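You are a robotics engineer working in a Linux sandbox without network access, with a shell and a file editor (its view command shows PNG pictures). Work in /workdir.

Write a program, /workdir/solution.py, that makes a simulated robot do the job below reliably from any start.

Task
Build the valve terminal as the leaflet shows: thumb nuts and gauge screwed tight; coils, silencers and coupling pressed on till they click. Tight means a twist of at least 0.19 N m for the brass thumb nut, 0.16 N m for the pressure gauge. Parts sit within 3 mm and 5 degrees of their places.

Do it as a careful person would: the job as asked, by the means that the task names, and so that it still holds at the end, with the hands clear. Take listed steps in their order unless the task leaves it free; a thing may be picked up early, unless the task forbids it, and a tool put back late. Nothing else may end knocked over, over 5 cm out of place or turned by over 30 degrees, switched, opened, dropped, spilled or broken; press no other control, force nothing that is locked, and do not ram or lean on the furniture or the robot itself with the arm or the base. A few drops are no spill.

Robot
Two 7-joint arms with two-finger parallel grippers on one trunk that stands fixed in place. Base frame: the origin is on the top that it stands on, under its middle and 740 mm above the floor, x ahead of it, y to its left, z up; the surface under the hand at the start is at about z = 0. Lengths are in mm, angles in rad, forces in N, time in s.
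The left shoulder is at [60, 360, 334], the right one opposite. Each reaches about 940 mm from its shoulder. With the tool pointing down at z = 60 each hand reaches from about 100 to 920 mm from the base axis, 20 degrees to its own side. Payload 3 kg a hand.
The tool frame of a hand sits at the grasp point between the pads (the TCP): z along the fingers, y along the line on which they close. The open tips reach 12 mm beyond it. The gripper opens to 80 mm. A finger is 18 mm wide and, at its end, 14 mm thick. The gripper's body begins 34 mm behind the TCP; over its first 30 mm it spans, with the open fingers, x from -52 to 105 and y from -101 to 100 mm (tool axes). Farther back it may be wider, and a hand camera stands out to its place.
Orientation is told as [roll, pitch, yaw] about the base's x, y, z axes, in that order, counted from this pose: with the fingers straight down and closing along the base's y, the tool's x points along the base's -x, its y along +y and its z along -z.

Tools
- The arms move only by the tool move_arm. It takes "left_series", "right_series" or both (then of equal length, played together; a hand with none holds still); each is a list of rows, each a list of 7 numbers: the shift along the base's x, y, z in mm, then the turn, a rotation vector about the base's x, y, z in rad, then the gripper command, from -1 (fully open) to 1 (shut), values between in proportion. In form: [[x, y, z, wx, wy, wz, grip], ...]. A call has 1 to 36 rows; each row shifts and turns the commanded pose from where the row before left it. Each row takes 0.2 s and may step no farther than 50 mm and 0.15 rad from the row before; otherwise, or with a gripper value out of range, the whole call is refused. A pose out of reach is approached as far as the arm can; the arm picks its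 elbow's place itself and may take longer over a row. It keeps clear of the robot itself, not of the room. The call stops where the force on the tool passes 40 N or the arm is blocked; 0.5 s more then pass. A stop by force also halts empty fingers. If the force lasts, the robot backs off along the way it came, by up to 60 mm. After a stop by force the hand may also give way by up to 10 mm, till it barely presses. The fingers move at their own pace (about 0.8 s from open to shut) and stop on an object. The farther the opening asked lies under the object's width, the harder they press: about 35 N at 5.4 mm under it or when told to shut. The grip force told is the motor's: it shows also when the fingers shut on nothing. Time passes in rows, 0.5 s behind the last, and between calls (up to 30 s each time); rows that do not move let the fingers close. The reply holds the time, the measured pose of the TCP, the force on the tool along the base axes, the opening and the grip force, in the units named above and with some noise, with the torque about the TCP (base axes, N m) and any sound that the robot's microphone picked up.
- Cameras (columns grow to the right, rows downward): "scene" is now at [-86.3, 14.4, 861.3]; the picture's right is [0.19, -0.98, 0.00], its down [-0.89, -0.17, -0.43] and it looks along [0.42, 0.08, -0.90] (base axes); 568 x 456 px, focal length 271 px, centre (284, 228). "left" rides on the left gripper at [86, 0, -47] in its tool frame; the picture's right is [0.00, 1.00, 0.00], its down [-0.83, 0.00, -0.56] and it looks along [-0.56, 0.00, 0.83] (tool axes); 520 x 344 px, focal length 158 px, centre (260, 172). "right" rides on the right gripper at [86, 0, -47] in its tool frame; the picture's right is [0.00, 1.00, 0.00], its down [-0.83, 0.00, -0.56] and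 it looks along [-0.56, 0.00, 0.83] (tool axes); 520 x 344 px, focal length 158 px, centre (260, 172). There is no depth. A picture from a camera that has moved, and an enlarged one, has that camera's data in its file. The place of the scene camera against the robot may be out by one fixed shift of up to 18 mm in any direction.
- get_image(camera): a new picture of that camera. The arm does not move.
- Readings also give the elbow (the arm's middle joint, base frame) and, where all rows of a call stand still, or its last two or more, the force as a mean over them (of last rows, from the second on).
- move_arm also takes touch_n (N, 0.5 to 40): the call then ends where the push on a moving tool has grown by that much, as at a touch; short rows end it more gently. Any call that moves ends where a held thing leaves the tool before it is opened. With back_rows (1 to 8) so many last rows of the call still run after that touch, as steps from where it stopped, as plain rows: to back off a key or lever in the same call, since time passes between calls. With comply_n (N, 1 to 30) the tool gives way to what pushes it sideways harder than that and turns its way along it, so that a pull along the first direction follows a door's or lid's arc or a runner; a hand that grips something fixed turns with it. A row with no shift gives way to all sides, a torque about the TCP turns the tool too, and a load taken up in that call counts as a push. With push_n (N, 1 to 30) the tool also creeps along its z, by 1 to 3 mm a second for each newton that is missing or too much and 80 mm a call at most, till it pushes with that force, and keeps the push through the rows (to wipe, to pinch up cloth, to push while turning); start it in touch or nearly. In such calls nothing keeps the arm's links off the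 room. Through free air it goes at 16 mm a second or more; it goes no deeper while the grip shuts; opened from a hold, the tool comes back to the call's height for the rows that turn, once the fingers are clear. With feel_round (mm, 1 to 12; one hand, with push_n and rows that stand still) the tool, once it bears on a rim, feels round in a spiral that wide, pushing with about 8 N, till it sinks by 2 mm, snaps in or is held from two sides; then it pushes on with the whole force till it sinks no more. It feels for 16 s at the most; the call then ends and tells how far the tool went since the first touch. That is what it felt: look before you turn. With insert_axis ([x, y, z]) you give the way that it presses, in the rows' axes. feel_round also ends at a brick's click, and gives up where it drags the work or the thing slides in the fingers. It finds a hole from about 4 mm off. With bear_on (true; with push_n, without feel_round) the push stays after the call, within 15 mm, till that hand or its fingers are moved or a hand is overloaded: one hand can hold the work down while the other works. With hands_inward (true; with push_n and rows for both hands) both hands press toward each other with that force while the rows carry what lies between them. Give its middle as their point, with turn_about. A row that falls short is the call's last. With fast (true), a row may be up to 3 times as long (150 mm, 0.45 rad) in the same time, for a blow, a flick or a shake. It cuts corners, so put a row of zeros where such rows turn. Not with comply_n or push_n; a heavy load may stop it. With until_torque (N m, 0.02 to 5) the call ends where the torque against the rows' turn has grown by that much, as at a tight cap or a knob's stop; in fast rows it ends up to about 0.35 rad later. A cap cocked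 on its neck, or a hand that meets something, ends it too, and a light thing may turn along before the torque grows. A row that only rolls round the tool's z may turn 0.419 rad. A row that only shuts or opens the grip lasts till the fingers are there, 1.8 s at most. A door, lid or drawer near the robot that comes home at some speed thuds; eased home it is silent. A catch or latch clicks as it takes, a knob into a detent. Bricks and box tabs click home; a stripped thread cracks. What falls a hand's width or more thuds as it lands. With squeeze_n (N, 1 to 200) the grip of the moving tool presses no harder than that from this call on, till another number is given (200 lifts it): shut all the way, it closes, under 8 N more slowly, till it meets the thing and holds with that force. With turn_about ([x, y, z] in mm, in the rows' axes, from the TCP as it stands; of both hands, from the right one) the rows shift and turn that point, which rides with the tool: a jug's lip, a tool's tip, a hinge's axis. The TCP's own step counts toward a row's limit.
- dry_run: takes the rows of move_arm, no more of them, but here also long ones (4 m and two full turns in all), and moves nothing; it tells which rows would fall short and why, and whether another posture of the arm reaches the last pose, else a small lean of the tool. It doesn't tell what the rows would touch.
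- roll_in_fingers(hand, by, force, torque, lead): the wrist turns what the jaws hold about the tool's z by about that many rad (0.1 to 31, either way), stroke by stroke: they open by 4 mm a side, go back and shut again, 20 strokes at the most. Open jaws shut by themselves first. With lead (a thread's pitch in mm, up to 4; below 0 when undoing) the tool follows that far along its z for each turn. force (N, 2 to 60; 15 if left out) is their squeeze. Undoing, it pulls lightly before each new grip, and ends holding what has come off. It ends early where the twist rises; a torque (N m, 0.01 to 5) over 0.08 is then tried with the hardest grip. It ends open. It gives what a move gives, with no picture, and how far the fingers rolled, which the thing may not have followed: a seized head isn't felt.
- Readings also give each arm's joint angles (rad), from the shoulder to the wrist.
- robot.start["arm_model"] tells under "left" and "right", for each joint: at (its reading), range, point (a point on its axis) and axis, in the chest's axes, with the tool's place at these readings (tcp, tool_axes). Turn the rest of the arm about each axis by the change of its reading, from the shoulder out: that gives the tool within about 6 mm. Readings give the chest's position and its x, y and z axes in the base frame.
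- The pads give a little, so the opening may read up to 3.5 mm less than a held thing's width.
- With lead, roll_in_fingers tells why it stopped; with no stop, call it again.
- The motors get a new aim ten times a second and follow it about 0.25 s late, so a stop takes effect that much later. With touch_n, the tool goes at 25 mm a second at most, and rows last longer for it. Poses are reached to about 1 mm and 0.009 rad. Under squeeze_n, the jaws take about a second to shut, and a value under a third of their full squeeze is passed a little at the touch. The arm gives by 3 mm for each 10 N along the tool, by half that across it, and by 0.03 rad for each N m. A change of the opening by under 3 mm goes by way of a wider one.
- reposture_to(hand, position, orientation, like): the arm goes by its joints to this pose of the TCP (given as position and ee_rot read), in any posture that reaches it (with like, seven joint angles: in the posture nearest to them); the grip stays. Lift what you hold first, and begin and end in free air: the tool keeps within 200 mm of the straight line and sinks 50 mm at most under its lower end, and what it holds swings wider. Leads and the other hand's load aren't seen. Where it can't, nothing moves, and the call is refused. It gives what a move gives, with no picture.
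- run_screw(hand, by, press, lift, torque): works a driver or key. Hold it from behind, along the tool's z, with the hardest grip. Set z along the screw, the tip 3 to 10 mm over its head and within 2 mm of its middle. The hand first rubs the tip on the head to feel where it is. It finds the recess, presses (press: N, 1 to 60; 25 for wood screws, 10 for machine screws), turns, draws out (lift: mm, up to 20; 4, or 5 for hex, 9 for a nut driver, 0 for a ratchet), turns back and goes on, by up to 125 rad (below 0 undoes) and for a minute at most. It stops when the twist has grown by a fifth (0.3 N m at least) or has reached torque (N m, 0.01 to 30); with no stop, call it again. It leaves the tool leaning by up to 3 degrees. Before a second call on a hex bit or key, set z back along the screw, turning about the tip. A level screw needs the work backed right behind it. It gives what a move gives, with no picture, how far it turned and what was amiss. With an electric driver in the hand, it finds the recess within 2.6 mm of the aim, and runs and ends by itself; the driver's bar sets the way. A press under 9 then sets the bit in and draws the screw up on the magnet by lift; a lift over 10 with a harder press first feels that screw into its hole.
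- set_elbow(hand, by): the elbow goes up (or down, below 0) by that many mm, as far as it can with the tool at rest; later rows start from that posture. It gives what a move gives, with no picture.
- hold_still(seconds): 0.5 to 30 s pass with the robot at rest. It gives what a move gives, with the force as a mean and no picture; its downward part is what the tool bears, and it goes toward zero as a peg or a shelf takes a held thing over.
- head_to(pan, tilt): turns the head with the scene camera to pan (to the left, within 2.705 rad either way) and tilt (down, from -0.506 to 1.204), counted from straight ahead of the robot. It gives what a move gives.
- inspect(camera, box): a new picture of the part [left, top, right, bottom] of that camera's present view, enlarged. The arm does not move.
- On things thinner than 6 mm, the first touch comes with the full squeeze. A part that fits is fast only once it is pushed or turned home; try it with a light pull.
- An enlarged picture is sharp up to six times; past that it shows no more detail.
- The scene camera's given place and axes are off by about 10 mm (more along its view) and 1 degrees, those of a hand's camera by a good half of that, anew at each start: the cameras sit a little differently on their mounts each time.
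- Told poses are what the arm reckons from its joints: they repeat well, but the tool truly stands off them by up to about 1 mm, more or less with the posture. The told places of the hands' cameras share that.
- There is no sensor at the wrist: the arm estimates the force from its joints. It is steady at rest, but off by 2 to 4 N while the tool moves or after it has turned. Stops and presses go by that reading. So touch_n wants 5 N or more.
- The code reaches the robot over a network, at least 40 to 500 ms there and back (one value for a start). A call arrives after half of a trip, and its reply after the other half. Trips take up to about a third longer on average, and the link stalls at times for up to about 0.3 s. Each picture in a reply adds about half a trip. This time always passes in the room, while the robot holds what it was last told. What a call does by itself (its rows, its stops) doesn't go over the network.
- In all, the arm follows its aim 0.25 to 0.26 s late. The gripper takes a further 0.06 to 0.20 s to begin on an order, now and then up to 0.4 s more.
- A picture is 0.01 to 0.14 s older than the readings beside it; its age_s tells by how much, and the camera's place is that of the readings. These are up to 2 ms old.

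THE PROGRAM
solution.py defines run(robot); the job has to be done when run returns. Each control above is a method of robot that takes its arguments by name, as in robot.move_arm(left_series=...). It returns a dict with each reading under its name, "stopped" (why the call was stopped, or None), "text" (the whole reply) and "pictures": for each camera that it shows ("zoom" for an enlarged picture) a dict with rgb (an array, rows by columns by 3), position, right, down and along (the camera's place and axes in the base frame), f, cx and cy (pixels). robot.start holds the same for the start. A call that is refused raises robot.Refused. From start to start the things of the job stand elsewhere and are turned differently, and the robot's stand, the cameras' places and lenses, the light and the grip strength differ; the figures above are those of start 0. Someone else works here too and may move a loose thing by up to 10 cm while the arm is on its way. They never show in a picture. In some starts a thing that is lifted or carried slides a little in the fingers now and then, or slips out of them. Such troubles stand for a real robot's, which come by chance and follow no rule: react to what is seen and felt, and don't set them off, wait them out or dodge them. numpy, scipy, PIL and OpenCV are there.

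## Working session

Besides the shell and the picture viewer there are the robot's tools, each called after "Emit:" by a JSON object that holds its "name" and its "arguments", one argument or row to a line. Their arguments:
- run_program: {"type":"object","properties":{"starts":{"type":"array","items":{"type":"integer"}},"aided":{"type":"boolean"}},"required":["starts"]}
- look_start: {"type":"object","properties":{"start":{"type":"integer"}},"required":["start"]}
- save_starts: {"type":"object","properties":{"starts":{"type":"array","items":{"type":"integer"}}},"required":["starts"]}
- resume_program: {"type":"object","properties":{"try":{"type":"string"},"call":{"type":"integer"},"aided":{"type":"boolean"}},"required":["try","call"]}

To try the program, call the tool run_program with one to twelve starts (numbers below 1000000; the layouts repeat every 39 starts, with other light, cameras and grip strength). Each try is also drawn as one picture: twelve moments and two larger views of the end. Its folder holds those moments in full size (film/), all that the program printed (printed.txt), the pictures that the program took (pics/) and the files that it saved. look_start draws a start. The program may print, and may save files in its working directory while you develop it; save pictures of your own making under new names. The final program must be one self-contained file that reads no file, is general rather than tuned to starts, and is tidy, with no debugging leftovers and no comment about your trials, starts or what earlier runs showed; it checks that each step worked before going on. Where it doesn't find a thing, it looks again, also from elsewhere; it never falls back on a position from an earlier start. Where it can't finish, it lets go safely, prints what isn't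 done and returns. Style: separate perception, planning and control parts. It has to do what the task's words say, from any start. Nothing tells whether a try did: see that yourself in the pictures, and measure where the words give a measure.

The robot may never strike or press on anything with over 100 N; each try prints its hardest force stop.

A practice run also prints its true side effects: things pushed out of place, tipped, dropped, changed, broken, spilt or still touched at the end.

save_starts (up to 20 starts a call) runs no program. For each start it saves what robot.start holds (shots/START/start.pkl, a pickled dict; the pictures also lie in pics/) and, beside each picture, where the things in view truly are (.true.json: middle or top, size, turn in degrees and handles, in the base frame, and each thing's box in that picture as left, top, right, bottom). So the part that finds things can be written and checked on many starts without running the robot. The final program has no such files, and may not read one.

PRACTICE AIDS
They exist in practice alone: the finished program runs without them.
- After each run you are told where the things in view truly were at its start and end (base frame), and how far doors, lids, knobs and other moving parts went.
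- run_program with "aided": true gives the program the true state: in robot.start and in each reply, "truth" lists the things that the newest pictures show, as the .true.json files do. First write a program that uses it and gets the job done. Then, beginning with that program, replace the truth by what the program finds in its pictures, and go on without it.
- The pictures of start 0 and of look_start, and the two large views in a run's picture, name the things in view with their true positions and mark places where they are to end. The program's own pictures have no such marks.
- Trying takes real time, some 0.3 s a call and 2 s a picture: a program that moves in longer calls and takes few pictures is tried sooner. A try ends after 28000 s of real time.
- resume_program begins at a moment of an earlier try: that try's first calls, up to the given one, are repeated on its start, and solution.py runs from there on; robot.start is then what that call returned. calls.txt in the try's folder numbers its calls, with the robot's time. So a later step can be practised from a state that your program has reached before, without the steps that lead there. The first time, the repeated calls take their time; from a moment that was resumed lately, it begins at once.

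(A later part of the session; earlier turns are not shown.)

```bash
cd /workdir && cat src/e_control.py && grep -n "def fit_load" -A48 src/c_perception.py
```

```text
# ======================================================================================================================
# Control
# ======================================================================================================================

class Mishap(Exception):
    """Something did not go as it was meant to."""


class OutOfReach(Mishap):
    """An arm cannot get to a pose, though it touches nothing."""


class Camera:
    """One of the robot's cameras. Its correction leads from the pose that it tells to its true one."""

    def __init__(self, robot, name):
        picture = robot.start["pictures"][name]
        self.robot, self.name, self.correction = robot, name, np.eye(4)
        self.focal, self.centre = picture["f"], np.array([picture["cx"], picture["cy"]])
        self.size = np.array(np.shape(picture["rgb"])[1::-1])

    def views(self, told, points, zoom, screens):
        """Pictures, enlarged about so many times or more, that together show the points."""
        local = carried(inv(told @ self.correction), points)
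        pixels = np.clip(self.centre + self.focal * local[:, :2] / np.maximum(local[:, 2:], 1), 0, self.size)
        low, span = pixels.min(0), np.ptp(pixels, axis=0)
        counts = np.maximum(np.ceil(span * zoom / self.size), 1).astype(int)
        half = self.size * np.clip(np.max((span / counts + 4) / self.size), 1 / 6, 1) / 2
        views = []
        for index in np.ndindex(*counts):
            middle = np.clip(low + (np.array(index) + 0.5) * span / counts, half, self.size - half)
            reply = self.robot.inspect(camera=self.name, box=[round(x) for x in (*(middle - half), *(middle + half))])
            views.append(View(reply["pictures"]["zoom"], self.correction, screens))
        return views


class Arm:
    """One arm with its gripper and its camera."""

    NOTCH = np.array([1, 1, 1, 0.0087, 0.0087, 0.0087])  # the finest shifts and turns that the arm makes

    def __init__(self, robot, side):
        self.robot, self.side, self.links, self.camera = robot, side, Kinematics(side), Camera(robot, side)
        self.read(robot.start)
        self.mount = inv(self.tool) @ camera_pose(robot.start["pictures"][side])
        self.aim, self.asked, self.grasp = self.tool, 80.0, None

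    @property
    def load(self):
        return self.grasp.load if self.grasp else None

    def read(self, reply):
        turn = Rotation.from_euler("xyz", reply[self.side + "_ee_rot"]).as_rotvec()
        self.tool = pose(reply[self.side + "_position"], turn) @ tool_pose((0, 0, 0), 0)
        self.joints, self.opening = np.array(reply[self.side + "_joint angles"]), reply[self.side + "_opening"]
        return reply

    def look(self, points, zoom=1.0):
        screens = [(fingers(self.opening) + HAND_BODY[:1], self.tool)]
        return self.camera.views(self.tool @ self.mount, points, zoom, screens)

    def rows(self, tools, openings=()):
        """The rows that lead through the poses, rounded as the robot does, but so that the errors don't add up."""
        totals = np.cumsum([np.concatenate(difference(a, b)) for a, b in zip([self.aim, *tools], tools)], 0)
        steps = np.diff(np.c_[totals[:, :3].round(1), totals[:, 3:].round(3)], axis=0, prepend=0)
        return np.c_[steps, 1 - np.r_[openings, [self.asked] * (len(tools) - len(openings))] / 40].tolist()

    def play(self, tools, openings=(), **options):
        """One call of move_arm. Its rows count from the aim, the pose that was last commanded."""
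        reply = self.read(self.robot.move_arm(**{self.side + "_series": self.rows(tools, openings)}, **options))
        self.aim = self.tool if reply["stopped"] or "push_n" in options else tools[-1]
        return reply

    def follow(self, tools, **options):
        """Goes through closely spaced poses in free air, where the tool stays within a notch of its aim."""
        while tools:
            tools = [each for a, b in zip([self.aim, *tools], tools) for each in between(a, b, 49, 0.147)]
            chunk, tools = tools[:36], tools[36:]
            reply = self.play(chunk, **options)
            shift, turn = difference(self.tool, chunk[-1])
            self.check(reply["stopped"])
            self.aim = moved(self.tool, *np.clip([*shift, *turn], -self.NOTCH, self.NOTCH).reshape(2, 3))
            if norm(shift) > 12 or norm(turn) > 0.06:
                raise OutOfReach(f"the {self.side} arm fell short of {chunk[-1][:3, 3].round()}")

    def check(self, stopped):
        if stopped:
            raise Mishap(f"the {self.side} arm was stopped: {stopped}")

    def move(self, *goals):
        """Goes straight through poses in free air, leaning the tool where the arm needs that."""
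        tools = through(self.aim, goals, 30)
        traced = self.links.trace(self.joints, tools, self.load)
        self.follow(traced.tools if traced else tools)

    def settle(self, goal, point=(0, 0, 0)):
        """Goes to a pose slowly, and then notch by notch till a point in the tool's frame is as near as can be.

        It stops at a touch. That also clears the reading of the force of the error that it gathers on long ways.
        """
        self.follow(between(self.aim, goal, 4), touch_n=8)
        for _ in range(3):
            miss = np.r_[carried(goal, point) - carried(self.tool, point), difference(self.tool, goal)[1]] / self.NOTCH
            steps = np.where(np.abs(miss) > 0.64, np.round(miss) + 0.15 * np.sign(miss), 0) * self.NOTCH
            if not steps.any():
                break
            self.follow([moved(self.tool, steps[:3], steps[3:])], touch_n=8)

    def rise(self, height=CLEAR_HEIGHT):
        """Goes straight up, gently at first, till it clears a height or as far as it can."""
        goal = lifted(self.aim, self.load, height)
        way = goal[2, 3] - self.aim[2, 3]
        if way > 8:
            with contextlib.suppress(OutOfReach):
                self.move(*(raised(self.aim, step) for step in (4, 15) if step < way), goal)

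    def grip(self, opening):
        """Opens or shuts the fingers. A stop by force halts them, so they are told again after one."""
        self.asked = min(opening, 80.0)
        for _ in range(3):
            if not self.play([self.aim])["stopped"]:
                break

    def holds(self):
        return self.grasp is not None and -3.5 < self.opening - self.grasp.width < 2.5

    def take(self, grasp):
        self.grip(0)
        self.grasp = grasp
        if not self.holds():
            raise Mishap(f"the fingers closed to {self.opening} mm instead of {grasp.width} mm")

    def release(self, opening):
        self.grasp = None
        self.grip(opening)

    def press(self, force, seconds, **options):
        """Presses straight down with a force, creeping on till it meets something. Tells whether it clicked."""
        text = self.play([self.aim] * min(int(seconds / 0.2) + 1, 36), push_n=force, insert_axis=[0, 0, -1], **options)["text"]
        return any(line.startswith("heard") and ("snap" in line or "click" in line) for line in text.splitlines())

    def rolled(self, angle, sink=0.0, pace=0.41):
        count = int(abs(angle) / pace) + 1
        return [moved(self.aim, (0, 0, -sink * k / count), (0, 0, angle * k / count)) for k in range(1, count + 1)]

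    def screw(self, angle, torque, pace=0.41):
        """Turns what the fingers hold down its thread. Gives how far it turned, and whether the torque stopped it."""
        before = heading_of(self.tool)
        stopped = self.play(self.rolled(-angle, angle / (2 * PI) * THREAD_PITCH, pace), until_torque=torque)["stopped"]
        if stopped and "torque" not in stopped:
            self.check(stopped)
        return angle / 2 + wrapped(before - heading_of(self.tool) - angle / 2), bool(stopped)

    def regrip(self, goal, opening):
        """Opens the fingers, turns the tool back to a pose against the way of screwing, and shuts them again."""
        tools = [self.aim, *self.rolled(wrapped(heading_of(goal) - heading_of(self.aim) - 2) + 2), goal]
        self.check(self.play([*tools, goal], [opening] * len(tools))["stopped"])

    def reaches(self, tools):
        samples = [tools[k] for k in np.unique(np.linspace(0, len(tools) - 1, 36).round().astype(int))]
        try:
            return "every row is in reach" in self.robot.dry_run(**{self.side + "_series": self.rows(samples)})["text"]
        except self.robot.Refused:
            return False

    def swing(self, goal, room, then):
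        """Goes to a pose by rows, if there is a free way from the present posture. Tells whether it did."""
        ways = routes(self.links, self.joints, self.tool, goal, then, room, max(self.opening, self.asked), self.load)
        for tools, onward in itertools.islice(ways, 3):
            if self.reaches(tools + onward):
                with contextlib.suppress(OutOfReach):
                    self.follow(tools)
                    return True
                break
        return False

    def hop(self, start, end, splits=3):
        """Goes by the joints from one posture to a near one, in ever shorter hops where the robot finds no way."""
        tool = self.links.chain(end)[0] @ tool_pose((0, 0, 0), 0)
        angles = Rotation.from_matrix(tool[:3, :3]).as_euler("xyz")
        try:
            reply = self.read(self.robot.reposture_to(hand=self.side, position=tool[:3, 3].tolist(),
                                                      orientation=angles.tolist(), like=end.tolist()))
        except self.robot.Refused:
            middle = (start + end) / 2
            return splits > 0 and self.hop(start, middle, splits - 1) and self.hop(middle, end, splits - 1)
        self.aim = self.tool
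        self.check(reply["stopped"])
        return True

    def reposture(self, joints, room):
        """Goes to a posture by the joints, if there is a free way. Tells whether it did."""
        for _ in range(2):
            way = joint_route(self.links, self.joints, joints, room, self.opening, self.load)
            if not way:
                break
            if all(map(self.hop, [self.joints, *way], way)):
                return True
        return False

    def gets_to(self, goal, room, then=()):
        """Tries to go to a pose in free air, in a posture from which it gets on through the poses that come then."""
        self.rise()
        nearby = abs(self.links.polar(goal)[1] - self.links.polar(self.tool)[1]) < 1.6
        if nearby and lowest(self.tool, self.load) > CLEAR_HEIGHT - 12 and self.swing(goal, room, then):
            return True
        return any(self.reposture(joints, room) and self.swing(goal, room, then)
                   for joints in itertools.islice(self.links.arrivals(self.joints, goal, then, self.load), 4))

    def travel(self, goal, room, then):
        if not self.gets_to(goal, room, then):
            raise OutOfReach(f"the {self.side} arm finds no way to {goal[:3, 3].round()}")

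    def park(self, room):
        self.rise()
        if not self.reposture(PARKED, room):
            self.travel(self.links.chain(PARKED)[0], room, ())
415:def fit_load(views, tool, load):
416-    """Where a held thing sits in the tool's frame. Since it was last seen, it may have slid down or swivelled."""
417-    expected, kind = tool @ load.pose, load.kind
418-    freedom = dict(axes=spin(bearing(tool[:3, 1]))[:3, :3],
419-                   pivot=np.clip(carried(inv(load.pose), (0, 0, 4)), kind.corners.min(0), kind.corners.max(0)))
420-    firm = fit_pose(views, Thing(kind, expected), (0.12, 0.12, 0.04, 0.002, 0.001, 0.004), reach=1.5, **freedom)
421-    tries = [(firm.match + 0.12, firm)]
422-    for drop in (1, 5, 9) if firm.match < 0.75 else ():
423-        slid = fit_pose(views, Thing(kind, raised(expected, -drop)), (0.12, 0.025, 0.5, 0.012, 0.001, 0.004), **freedom)
424-        tries.append((slid.match - drop / 100, slid))
425-    best = best_first(tries)[0][1]
426-    return Thing(kind, inv(tool) @ best.pose, best.match)
427-
428-
429-def fit_seated(views, thing, others):
430-    """A part as the views show it on its seat, or above it on its thread. None if they do not show it there."""
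431-    part = thing.kind
432-    leeway = (0.4, 0.4, 3 if part.thread else 0.4, 0.005, 0.005, 0.02)
433-    fits = [fit_pose(views, Thing(part, raised(thing.pose, height)), leeway, others, reach=3.0)
434-            for height in range(0, part.thread + 1, 3)]
435-    best = max(fits, key=lambda fit: fit.match)
436-    shift = best.pose[:3, 3] - thing.pose[:3, 3]
437-    return best if best.match > 0.45 and norm(shift[:2]) < 2.5 and shift[2] < part.thread + 2 else None
438-
439-
440-class Bench:
441-    """What is known of the bench: the manifold, the parts seated on it, and all that lies or stands round it."""
442-
443-    def __init__(self, frames):
444-        self.frames = frames  # the manifold's pose as each arm has measured it, the nearer arm's first
445-        self.frame = next(iter(frames.values()))
446-        self.fixed, self.keep_out, self.seated, self.loose = [], [Thing(SURROUNDINGS, self.frame)], [], []
447-        area = surface(WORK_AREA, 25)
448-        self.spots = carried(self.frame, area[area[:, 2] == 0])
449-        self.fix(Thing(MANIFOLD, self.frame))
450-
451-    def fix(self, thing):
452-        """Notes a thing that stays where it is. No part is looked for under it."""
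453-        self.fixed.append(thing)
454-        self.spots = self.spots[KDTree(thing.points()[:, :2]).query(self.spots[:, :2])[0] > 15]
455-        self.seen = np.zeros(len(self.spots), bool)
456-
457-    def things(self):
458-        return self.fixed + self.keep_out + self.seated + self.loose
459-
460-    def seat(self, step, side):
461-        return self.frames[side] @ step.seat
462-
463-    def on_seat(self, step):
```

```bash
cd /workdir && cat src/d_planning.py
```

```text
# ======================================================================================================================
# Planning
# ======================================================================================================================

SIDES = {"right": -1, "left": 1}
SHOULDERS = {side: np.array([60.0, 360 * sign, 334]) for side, sign in SIDES.items()}
JOINT_LOW = np.array([-2.862, -1.728, -2.862, 0.47, -2.862, -0.576, -3.648])
JOINT_HIGH = np.array([2.862, 1.728, 2.862, 3.0, 2.862, 3.124, 2.077])
# Out at the side and back, where an arm is least in the way of the other one and of the scene camera.
PARKED = np.array([-2.6, -0.3, 0.3, 2.4, 0.1, 1.04, -0.06])
UPPER_ARM, FOREARM, WRIST = np.array([82.5, 0, 316]), np.array([-82.5, 0, 384]), np.array([-88.0, 0, 207])
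# Balls that fill the links of the right arm: the joint in whose frame each is given, its middle and its radius.
LINK_BALLS = np.array(
    [(0, 0, y, z, 56) for y, z in ((0, -150), (-15, -110), (-40, -65), (-74, 0), (-20, 0))]
    + [(1, 0, y, z, 56) for y, z in ((20, 0), (74, 0), (40, 65), (15, 110), (0, 150), (0, 195), (0, 235))]
    + [(2, 40, 25, 275, 56), (2, 82, 55, 316, 57), (3, 0, -55, 0, 57), (3, 0, 0, 0, 55), (3, -42, -25, 42, 56)]
    + [(4, 0, y, z, radius) for y, z, radius in ((0, -300, 56), (0, -260, 56), (0, -215, 56), (45, -175, 42),
                                                 (80, -125, 28), (88, -85, 28), (90, -45, 34), (84, 0, 45), (45, 0, 45))]
    + [(5, 0, -8, 0, 50), (5, -45, 0, 0, 48)] + [(5, -88, 0, z, 45) for z in (-36, 0, 45, 85)], float)
PILLARS = (((60, -360), 74), ((60, 360), 74), ((0, 0), 50))  # where the arms' columns and the mast stand; their radii
BERTH = 23.0  # the distance that the robot keeps between its own parts
CLEAR_HEIGHT = 102.0  # above everything on the manifold and round it
TURNINGS = ((0, 1), (0.4, 1), (0, 0.6))  # the shares of a way during which the tool may turn
RANDOM = np.random.default_rng(0)
PUT_ON, RUN_DOWN, TIGHTEN = "put on", "run down", "tighten"


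def agenda():
    """The work in its order. One nut alone would lever the bar up, so it is tightened only when both are down."""
    first_nut, second_nut = (step for step in STEPS if step.part is NUT)
    for step in STEPS:
        yield PUT_ON, step
        if step is first_nut:
            yield RUN_DOWN, step
        elif step.part.thread:
            yield from ((TIGHTEN, each) for each in ((step, first_nut, step) if step is second_nut else (step,)))


def tool_pose(position, heading, lean=0.0):
    """The tool pointing down, its camera looking toward the heading; with a lean its body goes that way."""
    return pose(position, (0, 0, heading)) @ pose(turn=(0, lean + PI, 0))


def heading_of(tool):
    return bearing(tool[:3, 1]) - PI / 2


def about(axis, angles):
    """Rotation matrices about y (axis 1) or z (axis 2)."""
    first, second = (axis + 1) % 3, (axis + 2) % 3
    matrix = np.zeros((*np.shape(angles), 3, 3))
    matrix[..., axis, axis] = 1
    matrix[..., first, first] = matrix[..., second, second] = np.cos(angles)
    matrix[..., second, first] = np.sin(angles)
    matrix[..., first, second] = -matrix[..., second, first]
    return matrix


def rod(start, end, radius):
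    """A cylinder between two points, as solids and their pose."""
    way = unit(end - start)
    turn = unit(np.cross((0, 0, 1), way) + 1e-7) * angle_between(way, (0, 0, 1))
    return [cylinder(radius, (0, norm(end - start)))], pose(start, turn)


# The fixed parts of the robot, with the berth that it keeps from them.
MAST = [rod(np.zeros(3), np.array([-160.0, 0, 835]), 18 + BERTH),
        ([cylinder(50, (0, 88)), box((-110, 70), (-28, 28), (88, 108))], pose())]
COLUMNS = [([cylinder(80 + BERTH, (0, 160)), cylinder(56 + BERTH, (0, 410)), box((-177, 0), (-93, 93), (0, 123))],
            pose(shoulder * (1, 1, 0))) for shoulder in SHOULDERS.values()]


def trunk_gap(points, radii=0.0):
    """How much nearer some points, or balls round them, may come to the fixed parts of the robot."""
    if np.min(points[:, 0] - radii) > 200:
        return np.inf
    return min((gaps(solids, carried(inv(frame), points)) - radii).min() for solids, frame in MAST + COLUMNS)


def elbow_height(joints):
    """How far the elbow is over the shoulder."""
    return np.cos(joints[..., 1]) * UPPER_ARM[2] - np.sin(joints[..., 1]) * np.cos(joints[..., 2]) * UPPER_ARM[0]


def awkwardness(joints):
    """It grows as joints near their stops, as the arm twists, as the elbow drops, and as the arm stretches."""
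    return (2 * np.maximum(0.5 - np.minimum(joints - JOINT_LOW, JOINT_HIGH - joints), 0).sum(-1)
            + np.abs(joints) @ (0.05, 0, 0.2, 0, 0.5, 0, 0.1) + np.maximum(150 - elbow_height(joints), 0) / 60
            + 3 * np.maximum(1.2 - joints[..., 3], 0))


# Poses of the tool along a way, and the joint angles at each.
Trace = namedtuple("Trace", "tools postures")


class Kinematics:
    """The links of one arm. The left one is the right one's mirror image."""

    def __init__(self, side):
        self.side, self.shoulder = side, SHOULDERS[side]
        self.mirror = np.diag([1.0, -SIDES[side], 1])

    def frames(self, joints):
        """The axes of each joint's frame, which are mirrored in the left arm, and their origins."""
        turns = self.mirror @ list(itertools.accumulate(map(about, (2, 1) * 4, joints), np.matmul))
        elbow = self.shoulder + turns[2] @ UPPER_ARM
        wrist = elbow + turns[3] @ FOREARM
        return turns, np.array([self.shoulder] * 3 + [elbow, wrist, wrist, wrist + turns[5] @ WRIST])

    def chain(self, joints):
        """The tool's pose, and a point on each joint's axis and that axis."""
        turns, points = self.frames(joints)
        tool = pose(points[6])
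        tool[:3, :3] = turns[6] @ self.mirror
        return tool, points, turns[range(7), :, (2, 1, 2, 1, 2, 1, 2)] * self.mirror[1, 1]

    def balls(self, joints):
        """The balls that fill the links, and then points all over the gripper: middle and radius of each."""
        turns, points = self.frames(joints)
        joint = LINK_BALLS[:, 0].astype(int)
        links = points[joint] + np.einsum("nij,nj->ni", turns[joint], LINK_BALLS[:, 1:4])
        gripper = points[6] + GRIPPER_POINTS @ turns[6].T
        return np.c_[links, LINK_BALLS[:, 4]], np.c_[gripper, np.zeros(len(gripper))]

    def screens(self, joints):
        """The links as they stand in a camera's way."""
        tool, points, axes = self.chain(joints)
        shoulder, elbow, wrist = points[2:5]
        foot = shoulder * (1, 1, 0)
        return [rod(foot, shoulder, 76), ([box((-160, 25), (-92, 92), (0, 12))], pose(foot)),
                rod(shoulder - 135 * axes[1], shoulder + 135 * axes[1], 66), rod(shoulder, elbow, 90),
                rod(elbow - 115 * axes[3], elbow + 115 * axes[3], 66), rod(elbow, wrist, 95),
                rod(wrist, carried(tool, (0, 0, -207)), 70)]

    def elbow_room(self, joints):
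        """How much nearer the arm may come to the trunk, to the other arm when that is parked, and to itself."""
        links, gripper = self.balls(joints)
        outer = np.vstack([links[14:], gripper])
        pairs = (outer, PARKED_BESIDE[self.side]), (outer[7:], links[:12]), (gripper, links[12:24])
        return min(trunk_gap(outer[:, :3], outer[:, 3]),
                   *((cdist(a[:, :3], b[:, :3]) - a[:, 3:] - b[:, 3]).min() - BERTH for a, b in pairs))

    def postures(self, tool):
        """Joint angles that give a pose, and how awkward each posture is; the easiest first."""
        last = np.arange(JOINT_LOW[6], JOINT_HIGH[6], 0.04)
        hand = self.mirror @ tool[:3, :3] @ self.mirror @ about(2, -last)
        wrist = self.mirror @ (tool[:3, 3] - self.shoulder) - hand @ WRIST
        upper, fore = norm(UPPER_ARM), norm(FOREARM)
        bends = np.arctan2(UPPER_ARM[0], UPPER_ARM[2]) - np.arctan2(FOREARM[0], FOREARM[2])
        found = []
        with np.errstate(invalid="ignore"):
            q4 = np.arccos((np.sum(wrist ** 2, 1) - upper ** 2 - fore ** 2) / (2 * upper * fore)) + bends
            in_forearm, in_hand = FOREARM + about(1, -q4) @ UPPER_ARM, np.einsum("nij,ni->nj", hand, wrist)
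            spread = np.arccos(in_forearm[:, 2] / np.hypot(in_hand[:, 0], in_hand[:, 2]))
            for wrist_sign in (1, -1):
                q6 = wrapped(wrist_sign * spread - np.arctan2(in_hand[:, 0], in_hand[:, 2]))
                q5 = wrapped(bearing(in_forearm.T) - bearing(np.einsum("nij,nj->in", about(1, q6), in_hand)))
                arm = hand @ about(1, -q6) @ about(2, -q5) @ about(1, -q4)
                for sign in (1, -1):
                    found.append(np.c_[bearing(sign * arm[:, :, 2].T), sign * np.arccos(arm[:, 2, 2]),
                                       np.arctan2(sign * arm[:, 2, 1], -sign * arm[:, 2, 0]), q4, q5, q6, last]
                                 [wrist[:, 2] > -200])
            joints = np.vstack(found)
            joints = joints[(np.minimum(joints - JOINT_LOW, JOINT_HIGH - joints).min(1) > 0.08)
                            & (elbow_height(joints) > -40)]
        costs = awkwardness(joints)
        return joints[np.argsort(costs)], np.sort(costs)

    def strain(self, tool):
        """How awkward the easiest posture is at a pose, and how near that lies to either arm's column."""
        crowding = max(320 - norm(tool[:2, 3] - self.shoulder[:2] * (1, -1)), 0) / 40
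        cramping = 2 * ramp(self.polar(tool)[0], 350, 320)
        return min(self.postures(raised(tool, 20) if cramping else tool)[1], default=np.inf) + crowding + cramping

    def solve(self, joints, goal):
        """The posture that gives a pose with the least motion of the joints. None if the arm falls short."""
        low, high = JOINT_LOW + 0.02, JOINT_HIGH - 0.02
        before = np.inf
        for _ in range(30):
            tool, points, axes = self.chain(joints)
            shift, turn = difference(tool, goal)
            miss = np.r_[shift / 300, turn]
            if norm(miss) < 0.005:
                return joints
            if norm(miss) > 0.97 * before:
                break
            before = norm(miss)
            slopes, free = np.vstack([np.cross(axes, tool[:3, 3] - points).T / 300, axes.T]), np.ones(7, bool)
            for _ in range(2):
                step = (slopes * free).T @ np.linalg.solve(slopes * free @ slopes.T + 1e-3 * np.eye(6), miss)
                free &= ((joints > low) | (step > 0)) & ((joints < high) | (step < 0))
            joints = np.clip(joints + step / max(1, np.abs(step).max() / 0.15), low, high)
        return None

    def trace(self, joints, tools, load, then=()):
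        """The poses as the arm can follow them, and go straight on through those that come then. None if it can't.

        Near its column the elbow and the wrist come to their stops. The tool is leaned as far as it takes to spare
        them, without hanging lower for it, except at the poses that come then.
        """
        stages, lean, traced = [(tool, 0.6) for tool in tools], 0.0, Trace([], [])
        least = min(self.elbow_room(joints) - 1, 0)
        for start, end in zip([tools[-1], *then], then):
            stages += [(tool, 0.6) for tool in between(start, end)[:-1]] + [(end, 0)]
        for tool, give in stages:
            axis, spare = self.chain(joints)[2][5], 0.09 if give else 0.04
            for lean in np.arange(max(lean - 0.12, 0), give, 0.06) if give else (0,):
                goal = lifted(moved(tool, turn=lean * axis), load, lowest(tool, load)) if lean else tool
                found = self.solve(joints, goal)
                if found is not None and min(JOINT_HIGH[3] - found[3], found[5] - JOINT_LOW[5]) > spare:
                    break
            else:
                return None
            if self.elbow_room(found) < least:
                return None
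            joints = found
            traced.tools.append(goal)
            traced.postures.append(joints)
        return traced

    def arrivals(self, joints, goal, then, load):
        """Unlike postures at the goal from which the arm gets on through the poses that come then, the best first."""
        first, tried = (then or [goal])[0], []
        postures, costs = self.postures(first)
        postures = postures[np.argsort(costs + 0.1 * norm(postures - joints, axis=1))]
        elbow_room = functools.cache(lambda k: self.elbow_room(postures[k]))
        for least, (k, posture) in itertools.product((14, 2), enumerate(postures)):
            if all(norm(posture - other) > 0.7 for other in tried) and elbow_room(k) > least:
                tried.append(posture)
                upward = self.trace(posture, between(first, goal, 30), load)
                if upward and self.trace(upward.postures[-1], upward.tools[-1:], load, then):
                    yield upward.postures[-1]

    def polar(self, tool):
        """Radius and bearing of the tool about the arm's column."""
        offset = tool[:2, 3] - self.shoulder[:2]
        return norm(offset), bearing(offset)

    def place(self, radius, azimuth, z):
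        return self.shoulder * (1, 1, 0) + radius * level(azimuth) + (0, 0, z)


PARKED_BESIDE = {side: Kinematics(other).balls(PARKED)[0][:17] for side, other in itertools.permutations(SIDES)}


class Room:
    """What the hand has to keep clear of: the table, the robot's pillars and the given things."""

    def __init__(self, things):
        self.points = np.vstack([thing.points() for thing in things] + [np.zeros((0, 3))])

    def near(self, point, radius, above=-1.0):
        room = Room([])
        room.points = self.points[(norm(self.points[:, :2] - point[:2], axis=1) < radius) & (self.points[:, 2] > above)]
        return room

    def gap(self, solids, frame):
        """The distance of solids from the things, counted up to 30 mm."""
        points = carried(inv(frame), self.points)
        low = np.min([solid.middle - solid.half for solid in solids], 0) - 30
        high = np.max([solid.middle + solid.half for solid in solids], 0) + 30
        return gaps(solids, points[((points > low) & (points < high)).all(1)]).min(initial=30.0)

    def clearance(self, tool, opening, load=None):
        """The distance of the hand, and of the load that it holds, from the things.

        It is below zero also where they are in the table or too near the robot.
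        """
        body, tips = carried(tool, HAND_POINTS), carried(tool, finger_corners(opening))
        if min(body[:, 2].min() - 1, tips[:, 2].min()) < 0.7:
            return -1.0
        clearance, spare = self.gap(HAND_BODY + fingers(opening), tool), trunk_gap(np.vstack([body, tips]))
        if load:
            clearance = min(clearance, self.gap(load.kind.solids, tool @ load.pose))
            spare = min(spare, trunk_gap(carried(tool, load.points()[::7])) + BERTH / 2)
        return min(clearance, spare / 2 + 5) if spare > 0 else -1.0

    def is_free(self, tools, opening, load, margin=8.0):
        return all(self.near(tool[:3, 3], 330, 60).clearance(tool, opening, load) > margin for tool in tools)
< truncated lines 280-433 >
... tool = moved(tool_pose(core, way + side * PI / 2, lean), turn=roll * thing.pose[:3, 2])
        if upright and lean == 0:
            tools = [(1.2 * rank, moved(tool, carried(thing.pose, (0, 0, hold)) - core) @ pose((along, 0, 0)))
                     for rank, (along, hold) in enumerate(part.holds)]
        else:
            tool = moved(tool, -(3 if lean < 0.8 else 6) * tool[:3, 2])
            tip = carried(tool, finger_corners(width + 10))[:, 2].min()
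            least = max(floor + 1.2 - tip, 2.5 - carried(tool, HAND_POINTS)[:, 2].min(), 0)
            tools = [(max(tip + lift + 7 - top, 0) + (lift - least) / 3, raised(tool, lift))
                     for lift in (least, least + 6) if tip + lift < top - 2.5 - (lift - least)]
        for (cost, tool), twist in itertools.product(tools, twists):
            if gaps(HAND_BODY, carried(inv(tool), thing.points())).min() > 3:
                cost += 30 * abs(lean) / np.ptp(part.zone) + 20 * abs(roll) + 10 * abs(twist)
                span = (width + 18 * abs(np.sin(twist))) / np.cos(twist)
                yield Grasp(moved(tool, turn=(0, 0, twist)), span, width, as_held(thing, tool), cost)


def visit(room, tool, width, plays):
    """How the hand best stands at a pose, with one of the given plays between each pad and the thing."""
    best = Visit(np.inf, tool, width)
    for play in plays:
        clearance = room.clearance(tool, width + 2 * play)
        cost = max(10 - clearance, 0) ** 2 / 8 + (plays[0] - play) / 3
        if clearance > 1.0 and cost < best.cost:
            best = Visit(cost, tool, width + 2 * play)
        if clearance > 10:
            break
    return best


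def seatings(room, seat, grasp):
    """The ways in which the hand can stand with its load on the seat, or on the beginning of its thread."""
    part, slant = grasp.load.kind, skew(grasp.load)
    if slant > (1.1 if part.clicks or part.thread else 0.3):
        return []
    room = room.near(seat[:3, 3], 300, above=MANIFOLD_TOP + 1 if slant < 0.3 else -1.0)
    return [visit(room, raised(seat, part.thread) @ spin(angle) @ inv(grasp.load.pose), grasp.width, (7, 4, 2.5))
            for angle in np.arange(0, 2 * PI - 0.01, part.period or PI / 8)]


def restings(grasp, rest):
    """Poses of the tool, over the origin, in which it sets its load down in a way of resting, or all but does."""
    load, hand = grasp.load, np.vstack([HAND_POINTS, finger_corners(grasp.width)])
    for twist in (0, PI)[:1 if load.kind.period > PI else 2]:
        exact = rest @ spin(twist) @ inv(load.pose)
        lean = np.arctan2(exact[2, 0], -exact[2, 2])
        if abs(exact[2, 1]) > 0.1:
            continue
        for short in (0, 0.07, 0.14, 0.21):
            tool = exact @ pose(turn=(0, np.sign(lean) * short, 0))
            tool = raised(tool, 0.3 - carried(tool, load.points())[:, 2].min())
            lift = max(1 - carried(tool, hand)[:, 2].min(), 3 - carried(tool, HAND_POINTS)[:, 2].min(), 0)
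            if lift < 3:
                yield moved(tool, (*-carried(tool, load.middle)[:2], lift))
                break


def lookouts(arm, point, heading, room):
    """Poses from which the hand's camera looks at a point on the table, the handiest first."""
    options = []
    for way, (back, height) in itertools.product(np.arange(12) * PI / 6, ((20, 150), (110, 170), (200, 220))):
        tool = tool_pose((*(point - back * level(way))[:2], height), way)
        cost = arm.strain(tool) + 0.5 * abs(wrapped(way - heading)) + back / 70
        eye = carried(tool, (86, 0, -47))
        sight = eye + np.linspace(0, 0.8, 12)[:, None] * (point - eye)
        if cost < np.inf and all(norm(sight[:, :2] - place, axis=1).min() > radius + 10 for place, radius in PILLARS):
            options.append((cost, tool))
    for cost, tool in sorted(options, key=lambda option: option[0]):
        if room.is_free([tool], 80, None, margin=20):
            yield cost, tool


def blind_spot(unseen, manifold):
    """The middle of the largest patch among the unseen spots on which a part could stand. None if there is none."""
    for place, radius in PILLARS:
        unseen = unseen[norm(unseen[:, :2] - place, axis=1) > radius + 15]
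    if not len(unseen):
        return None
    company = KDTree(unseen).query_ball_point(unseen, 100, return_length=True)
    best = np.argmax(company * np.exp(-norm((unseen - manifold[:3, 3]) / (250, 450, 1), axis=1) ** 2))
    return unseen[best] if company[best] > 2 else None


def calibration_poses(arm, manifold):
    """Poses that differ in place, height and heading, and in which the hand's camera sees the manifold."""
    radius, azimuth = arm.polar(manifold)
    middle = arm.place(np.clip(radius, 350, 640), azimuth, 0)
    return [tool_pose(middle + carried(spin(azimuth), offset), azimuth + turn)
            for offset, turn in (((0, 70, 210), -0.3), ((20, 50, 130), -0.9), ((-10, 0, 125), 0),
                                 ((20, -50, 130), 0.9), ((0, -70, 210), 0.3))]


# A way to get a thing: with which arm, how the hand stands for it, and either its grasp or by how much it is dragged.
Plan = namedtuple("Plan", "cost side thing pick grasp drag", defaults=[None] * 5)
# A way to turn a part on its seat: with which arm, from which pose of the tool, with which opening, by which angle.
Stroke = namedtuple("Stroke", "cost side tool opening angle")


class Planner:
    """Chooses how things are taken and left. It shuns the poses at which something has gone wrong before."""

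    LEANS = (0.3, -0.3, 0.6, -0.52, 0.78, 0.88, 0.98, 1.05)
    DETOUR = 9.0  # the cost of setting a thing down and taking it anew
    # Leans and twists that are tried in turn, and the cost under which a plan is good enough to try no more.
    CHOICES = (((0,), (0,), DETOUR), (LEANS, (0,), 2.5 * DETOUR), ((0, *LEANS), (0.25, -0.25, 0.45, -0.45), np.inf))

    def __init__(self, bench):
        self.bench, self.setbacks, self.detours, self.reach = bench, [], [], {}
        self.arms = {side: Kinematics(side) for side in bench.frames}

    def room(self, without=None):
        return Room([thing for thing in self.bench.things() if thing is not without])

    def misgiving(self, side, tool):
        offsets = [difference(other, tool) for each, other in self.setbacks if each == side]
        turns = np.array([norm(turn) for shift, turn in offsets if norm(shift) < 20])
        return len(turns) + 2 * np.sum(turns < 0.45) ** 2 + 2 * np.sum(turns < 0.04)

    def is_urgent(self, thing):
        """Whether a part lies on the manifold, or where the growing terminal would later keep the hand from it."""
        if thing.middle[2] > MANIFOLD_TOP + 1:
            return True
        last = max(k for k, step in enumerate(STEPS) if step.part is thing.kind)
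        terminal = [Thing(step.part, self.bench.frame @ step.seat) for step in STEPS[:last]]
        failures = sum(norm(tool[:2, 3] - thing.middle[:2]) < 30 for _, tool in self.setbacks)
        if last <= len(self.bench.seated) or failures > 4 or distance(thing.points()[::9], terminal) > 120:
            return False
        room = Room(self.bench.fixed + terminal).near(thing.middle, 320)
        return all(visit(room, each.tool, each.width, (5,)).cost > 5 for each in grasps(thing))

    def attainable(self, side, tool):
        """Whether an arm can come down to a pose from above, which near the robot is not a matter of course."""
        if all(norm(tool[:2, 3] - place) > radius + 275 for place, radius in PILLARS):
            return True
        key = (side, *np.round(tool[:3, 3] / 8), *np.round(tool[:3, 2], 1), *np.round(2 * tool[:2, 1]))
        if key not in self.reach:
            self.reach[key] = any(map(len, self.arms[side].arrivals(PARKED, lifted(tool), [tool], None)))
        return self.reach[key]

    def effort(self, side, each):
        """The cost of a visit for one arm."""
        return each.cost + (each.cost < np.inf and self.arms[side].strain(each.tool) + self.misgiving(side, each.tool))

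    def easiest(self, side, visits):
        """The visit that suits an arm best, with the arm's effort as its cost."""
        best = Visit(np.inf, None, None)
        for each in sorted(visits, key=lambda each: each.cost):
            if each.cost >= best.cost:
                break
            cost = self.effort(side, each)
            if cost < best.cost and self.attainable(side, each.tool):
                best = each._replace(cost=cost)
        return best

    def seating(self, side, step, grasp):
        return self.easiest(side, seatings(self.room(), self.bench.seat(step, side), grasp))

    def stroke(self, step, busy):
        """The best way to turn the part of a step about its thread. None if there is none."""
        part, strokes, notch = step.part, [], PI / 16
        room = Room([Thing(thing.kind, raised(thing.pose, 4 * (thing in self.bench.loose)))
                     for thing in self.bench.things() if thing is not self.bench.on_seat(step)])
        for (side, arm), play in itertools.product(self.arms.items(), (4, 2.5)):
            place, opening = carried(self.bench.seat(step, side), (0, 0, part.holds[0][1])), part.widths[1] + 2 * play
            near, tools = room.near(place, 300, MANIFOLD_TOP + 1), [tool_pose(place, k * notch) for k in range(32)]
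            barred = np.array([k * notch for k, tool in enumerate(tools) if near.clearance(tool, opening) < 1.5])
            for middle in tools:
                for joints, strain in itertools.islice(zip(*arm.postures(middle)), 1):
                    free = np.abs(wrapped(barred - heading_of(middle))).min(initial=PI) - notch
                    half = min(free, joints[6] - JOINT_LOW[6] - 0.4, JOINT_HIGH[6] - joints[6] - 0.4, 2.2)
                    if half > 0.15:
                        start = moved(middle, turn=(0, 0, half))
                        cost = strain + part.thread / half - play / 3 + (side != busy) + self.misgiving(side, start)
                        strokes.append(Stroke(cost, side, start, opening, 2 * half))
        return min(strokes, key=lambda stroke: stroke.cost, default=None)

    def clearings(self, side):
        """Free places that suit this arm and the one nearest to the manifold, after a detour both; the best first."""
        spots = self.bench.spots[self.bench.seen]
        others = np.vstack([self.room().points[::3], self.bench.spots[~self.bench.seen]])
        costs = np.maximum(110 - KDTree(others[:, :2]).query(spots[:, :2])[0], 0) / 12
        for each in self.arms if self.detours else (side, next(iter(self.arms))):
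            costs += np.maximum(np.abs(norm(spots[:, :2] - SHOULDERS[each][:2], axis=1) - 480) - 100, 0) / 50
        costs += np.maximum(170 - spots[:, 0], 0) / 10
        chosen = []
        for spot in spots[np.argsort(costs)[:150]]:
            if all(norm(spot - other) > 60 for other in chosen):
                chosen.append(spot)
        return chosen[:4]

    def resting(self, side, grasp):
        """How the hand best sets its load down in a free place, as nearly upright as it can."""
        room, visits = self.room(), []
        for spot in self.clearings(side):
            near = room.near(spot, 300)
            for rest in grasp.load.kind.rests:
                for tool, angle in itertools.product(restings(grasp, rest), np.arange(8) * PI / 4):
                    each = visit(near, pose(spot, (0, 0, angle)) @ tool, grasp.width, (8,))
                    visits.append(each._replace(cost=each.cost + 6 * angle_between(rest[:3, 2], (0, 0, 1))))
        return self.easiest(side, visits)

    def picks(self, things, leans, twists, busy):
        """The ways to take up one of the things, the cheapest first. Changing from the busy arm costs something."""
        plans = []
        for thing in things:
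            room = self.room(without=thing).near(thing.middle, 320)
            for grasp in grasps(thing, leans, twists):
                pick = visit(room, grasp.tool, grasp.span, (9, 5, 2.5))
                cost = 3 * (1 - thing.match) + grasp.cost
                plans += [Plan(cost + self.effort(side, pick) + 1.5 * (side != busy), side, thing, pick, grasp)
                          for side in self.arms]
        return sorted(plans, key=lambda plan: plan.cost)

    def plan(self, step, things, busy):
        """The best way to take up one of the things: to seat it, else to set it down better. None if there is none."""
        best, endings, detour = Plan(np.inf), {}, self.DETOUR * (1 + self.detours.count(step.part))
        for leans, twists, enough in self.CHOICES:
            for plan in self.picks(things, leans, twists, busy):
                if plan.cost >= best.cost:
                    break
                if not self.attainable(plan.side, plan.pick.tool):
                    continue
                key = (plan.side, plan.thing.kind, *np.round(plan.grasp.load.pose.ravel(), 1))
                if key not in endings:
                    cost = self.seating(plan.side, step, plan.grasp).cost if plan.thing.kind is step.part else np.inf
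                    endings[key] = cost if cost < np.inf else detour + self.resting(plan.side, plan.grasp).cost
                cost = plan.cost + endings[key] + 3 * skew(plan.grasp.load)
                if cost < best.cost:
                    best = plan._replace(cost=cost)
            if best.cost < enough:
                break
        return best if best.thing else None

    def drag(self, things):
        """The best way to drag a flat thing under the fingertips to where it can be taken. None if there is none."""
        plans = []
        for thing, side in itertools.product([thing for thing in things if thing.kind in (BAR, PLATE)], (-1, 1)):
            room, part = self.room(without=thing).near(thing.middle, 400), thing.kind
            tool = tool_pose(thing.middle + (0, 0, part.size[2] / 2 + TIP), bearing(thing.pose[:3, 0]) + side * PI / 2)
            pick, margin = Visit(0, tool, min(part.size[0] - 30, 40)), min(room.gap(part.solids, thing.pose), 5) - 0.5
            for way in map(level, np.arange(12) * PI / 6):
                for length in range(0, 130, 8):
                    there = Thing(part, moved(thing.pose, length * way))
                    if room.gap(part.solids, there.pose) < margin or room.clearance(moved(tool, length * way),
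                                                                                    pick.opening) < 1.5:
                        break
                    cost = length / 30 + min(visit(room, each.tool, each.width, (9, 5)).cost + each.cost
                                             for each in grasps(there))
                    plans += [Plan(cost + self.effort(side, pick), side, thing, pick, drag=length * way)
                              for side in self.arms if cost < np.inf]
        return min([plan for plan in plans if plan.cost < np.inf], key=lambda plan: plan.cost, default=None)
```

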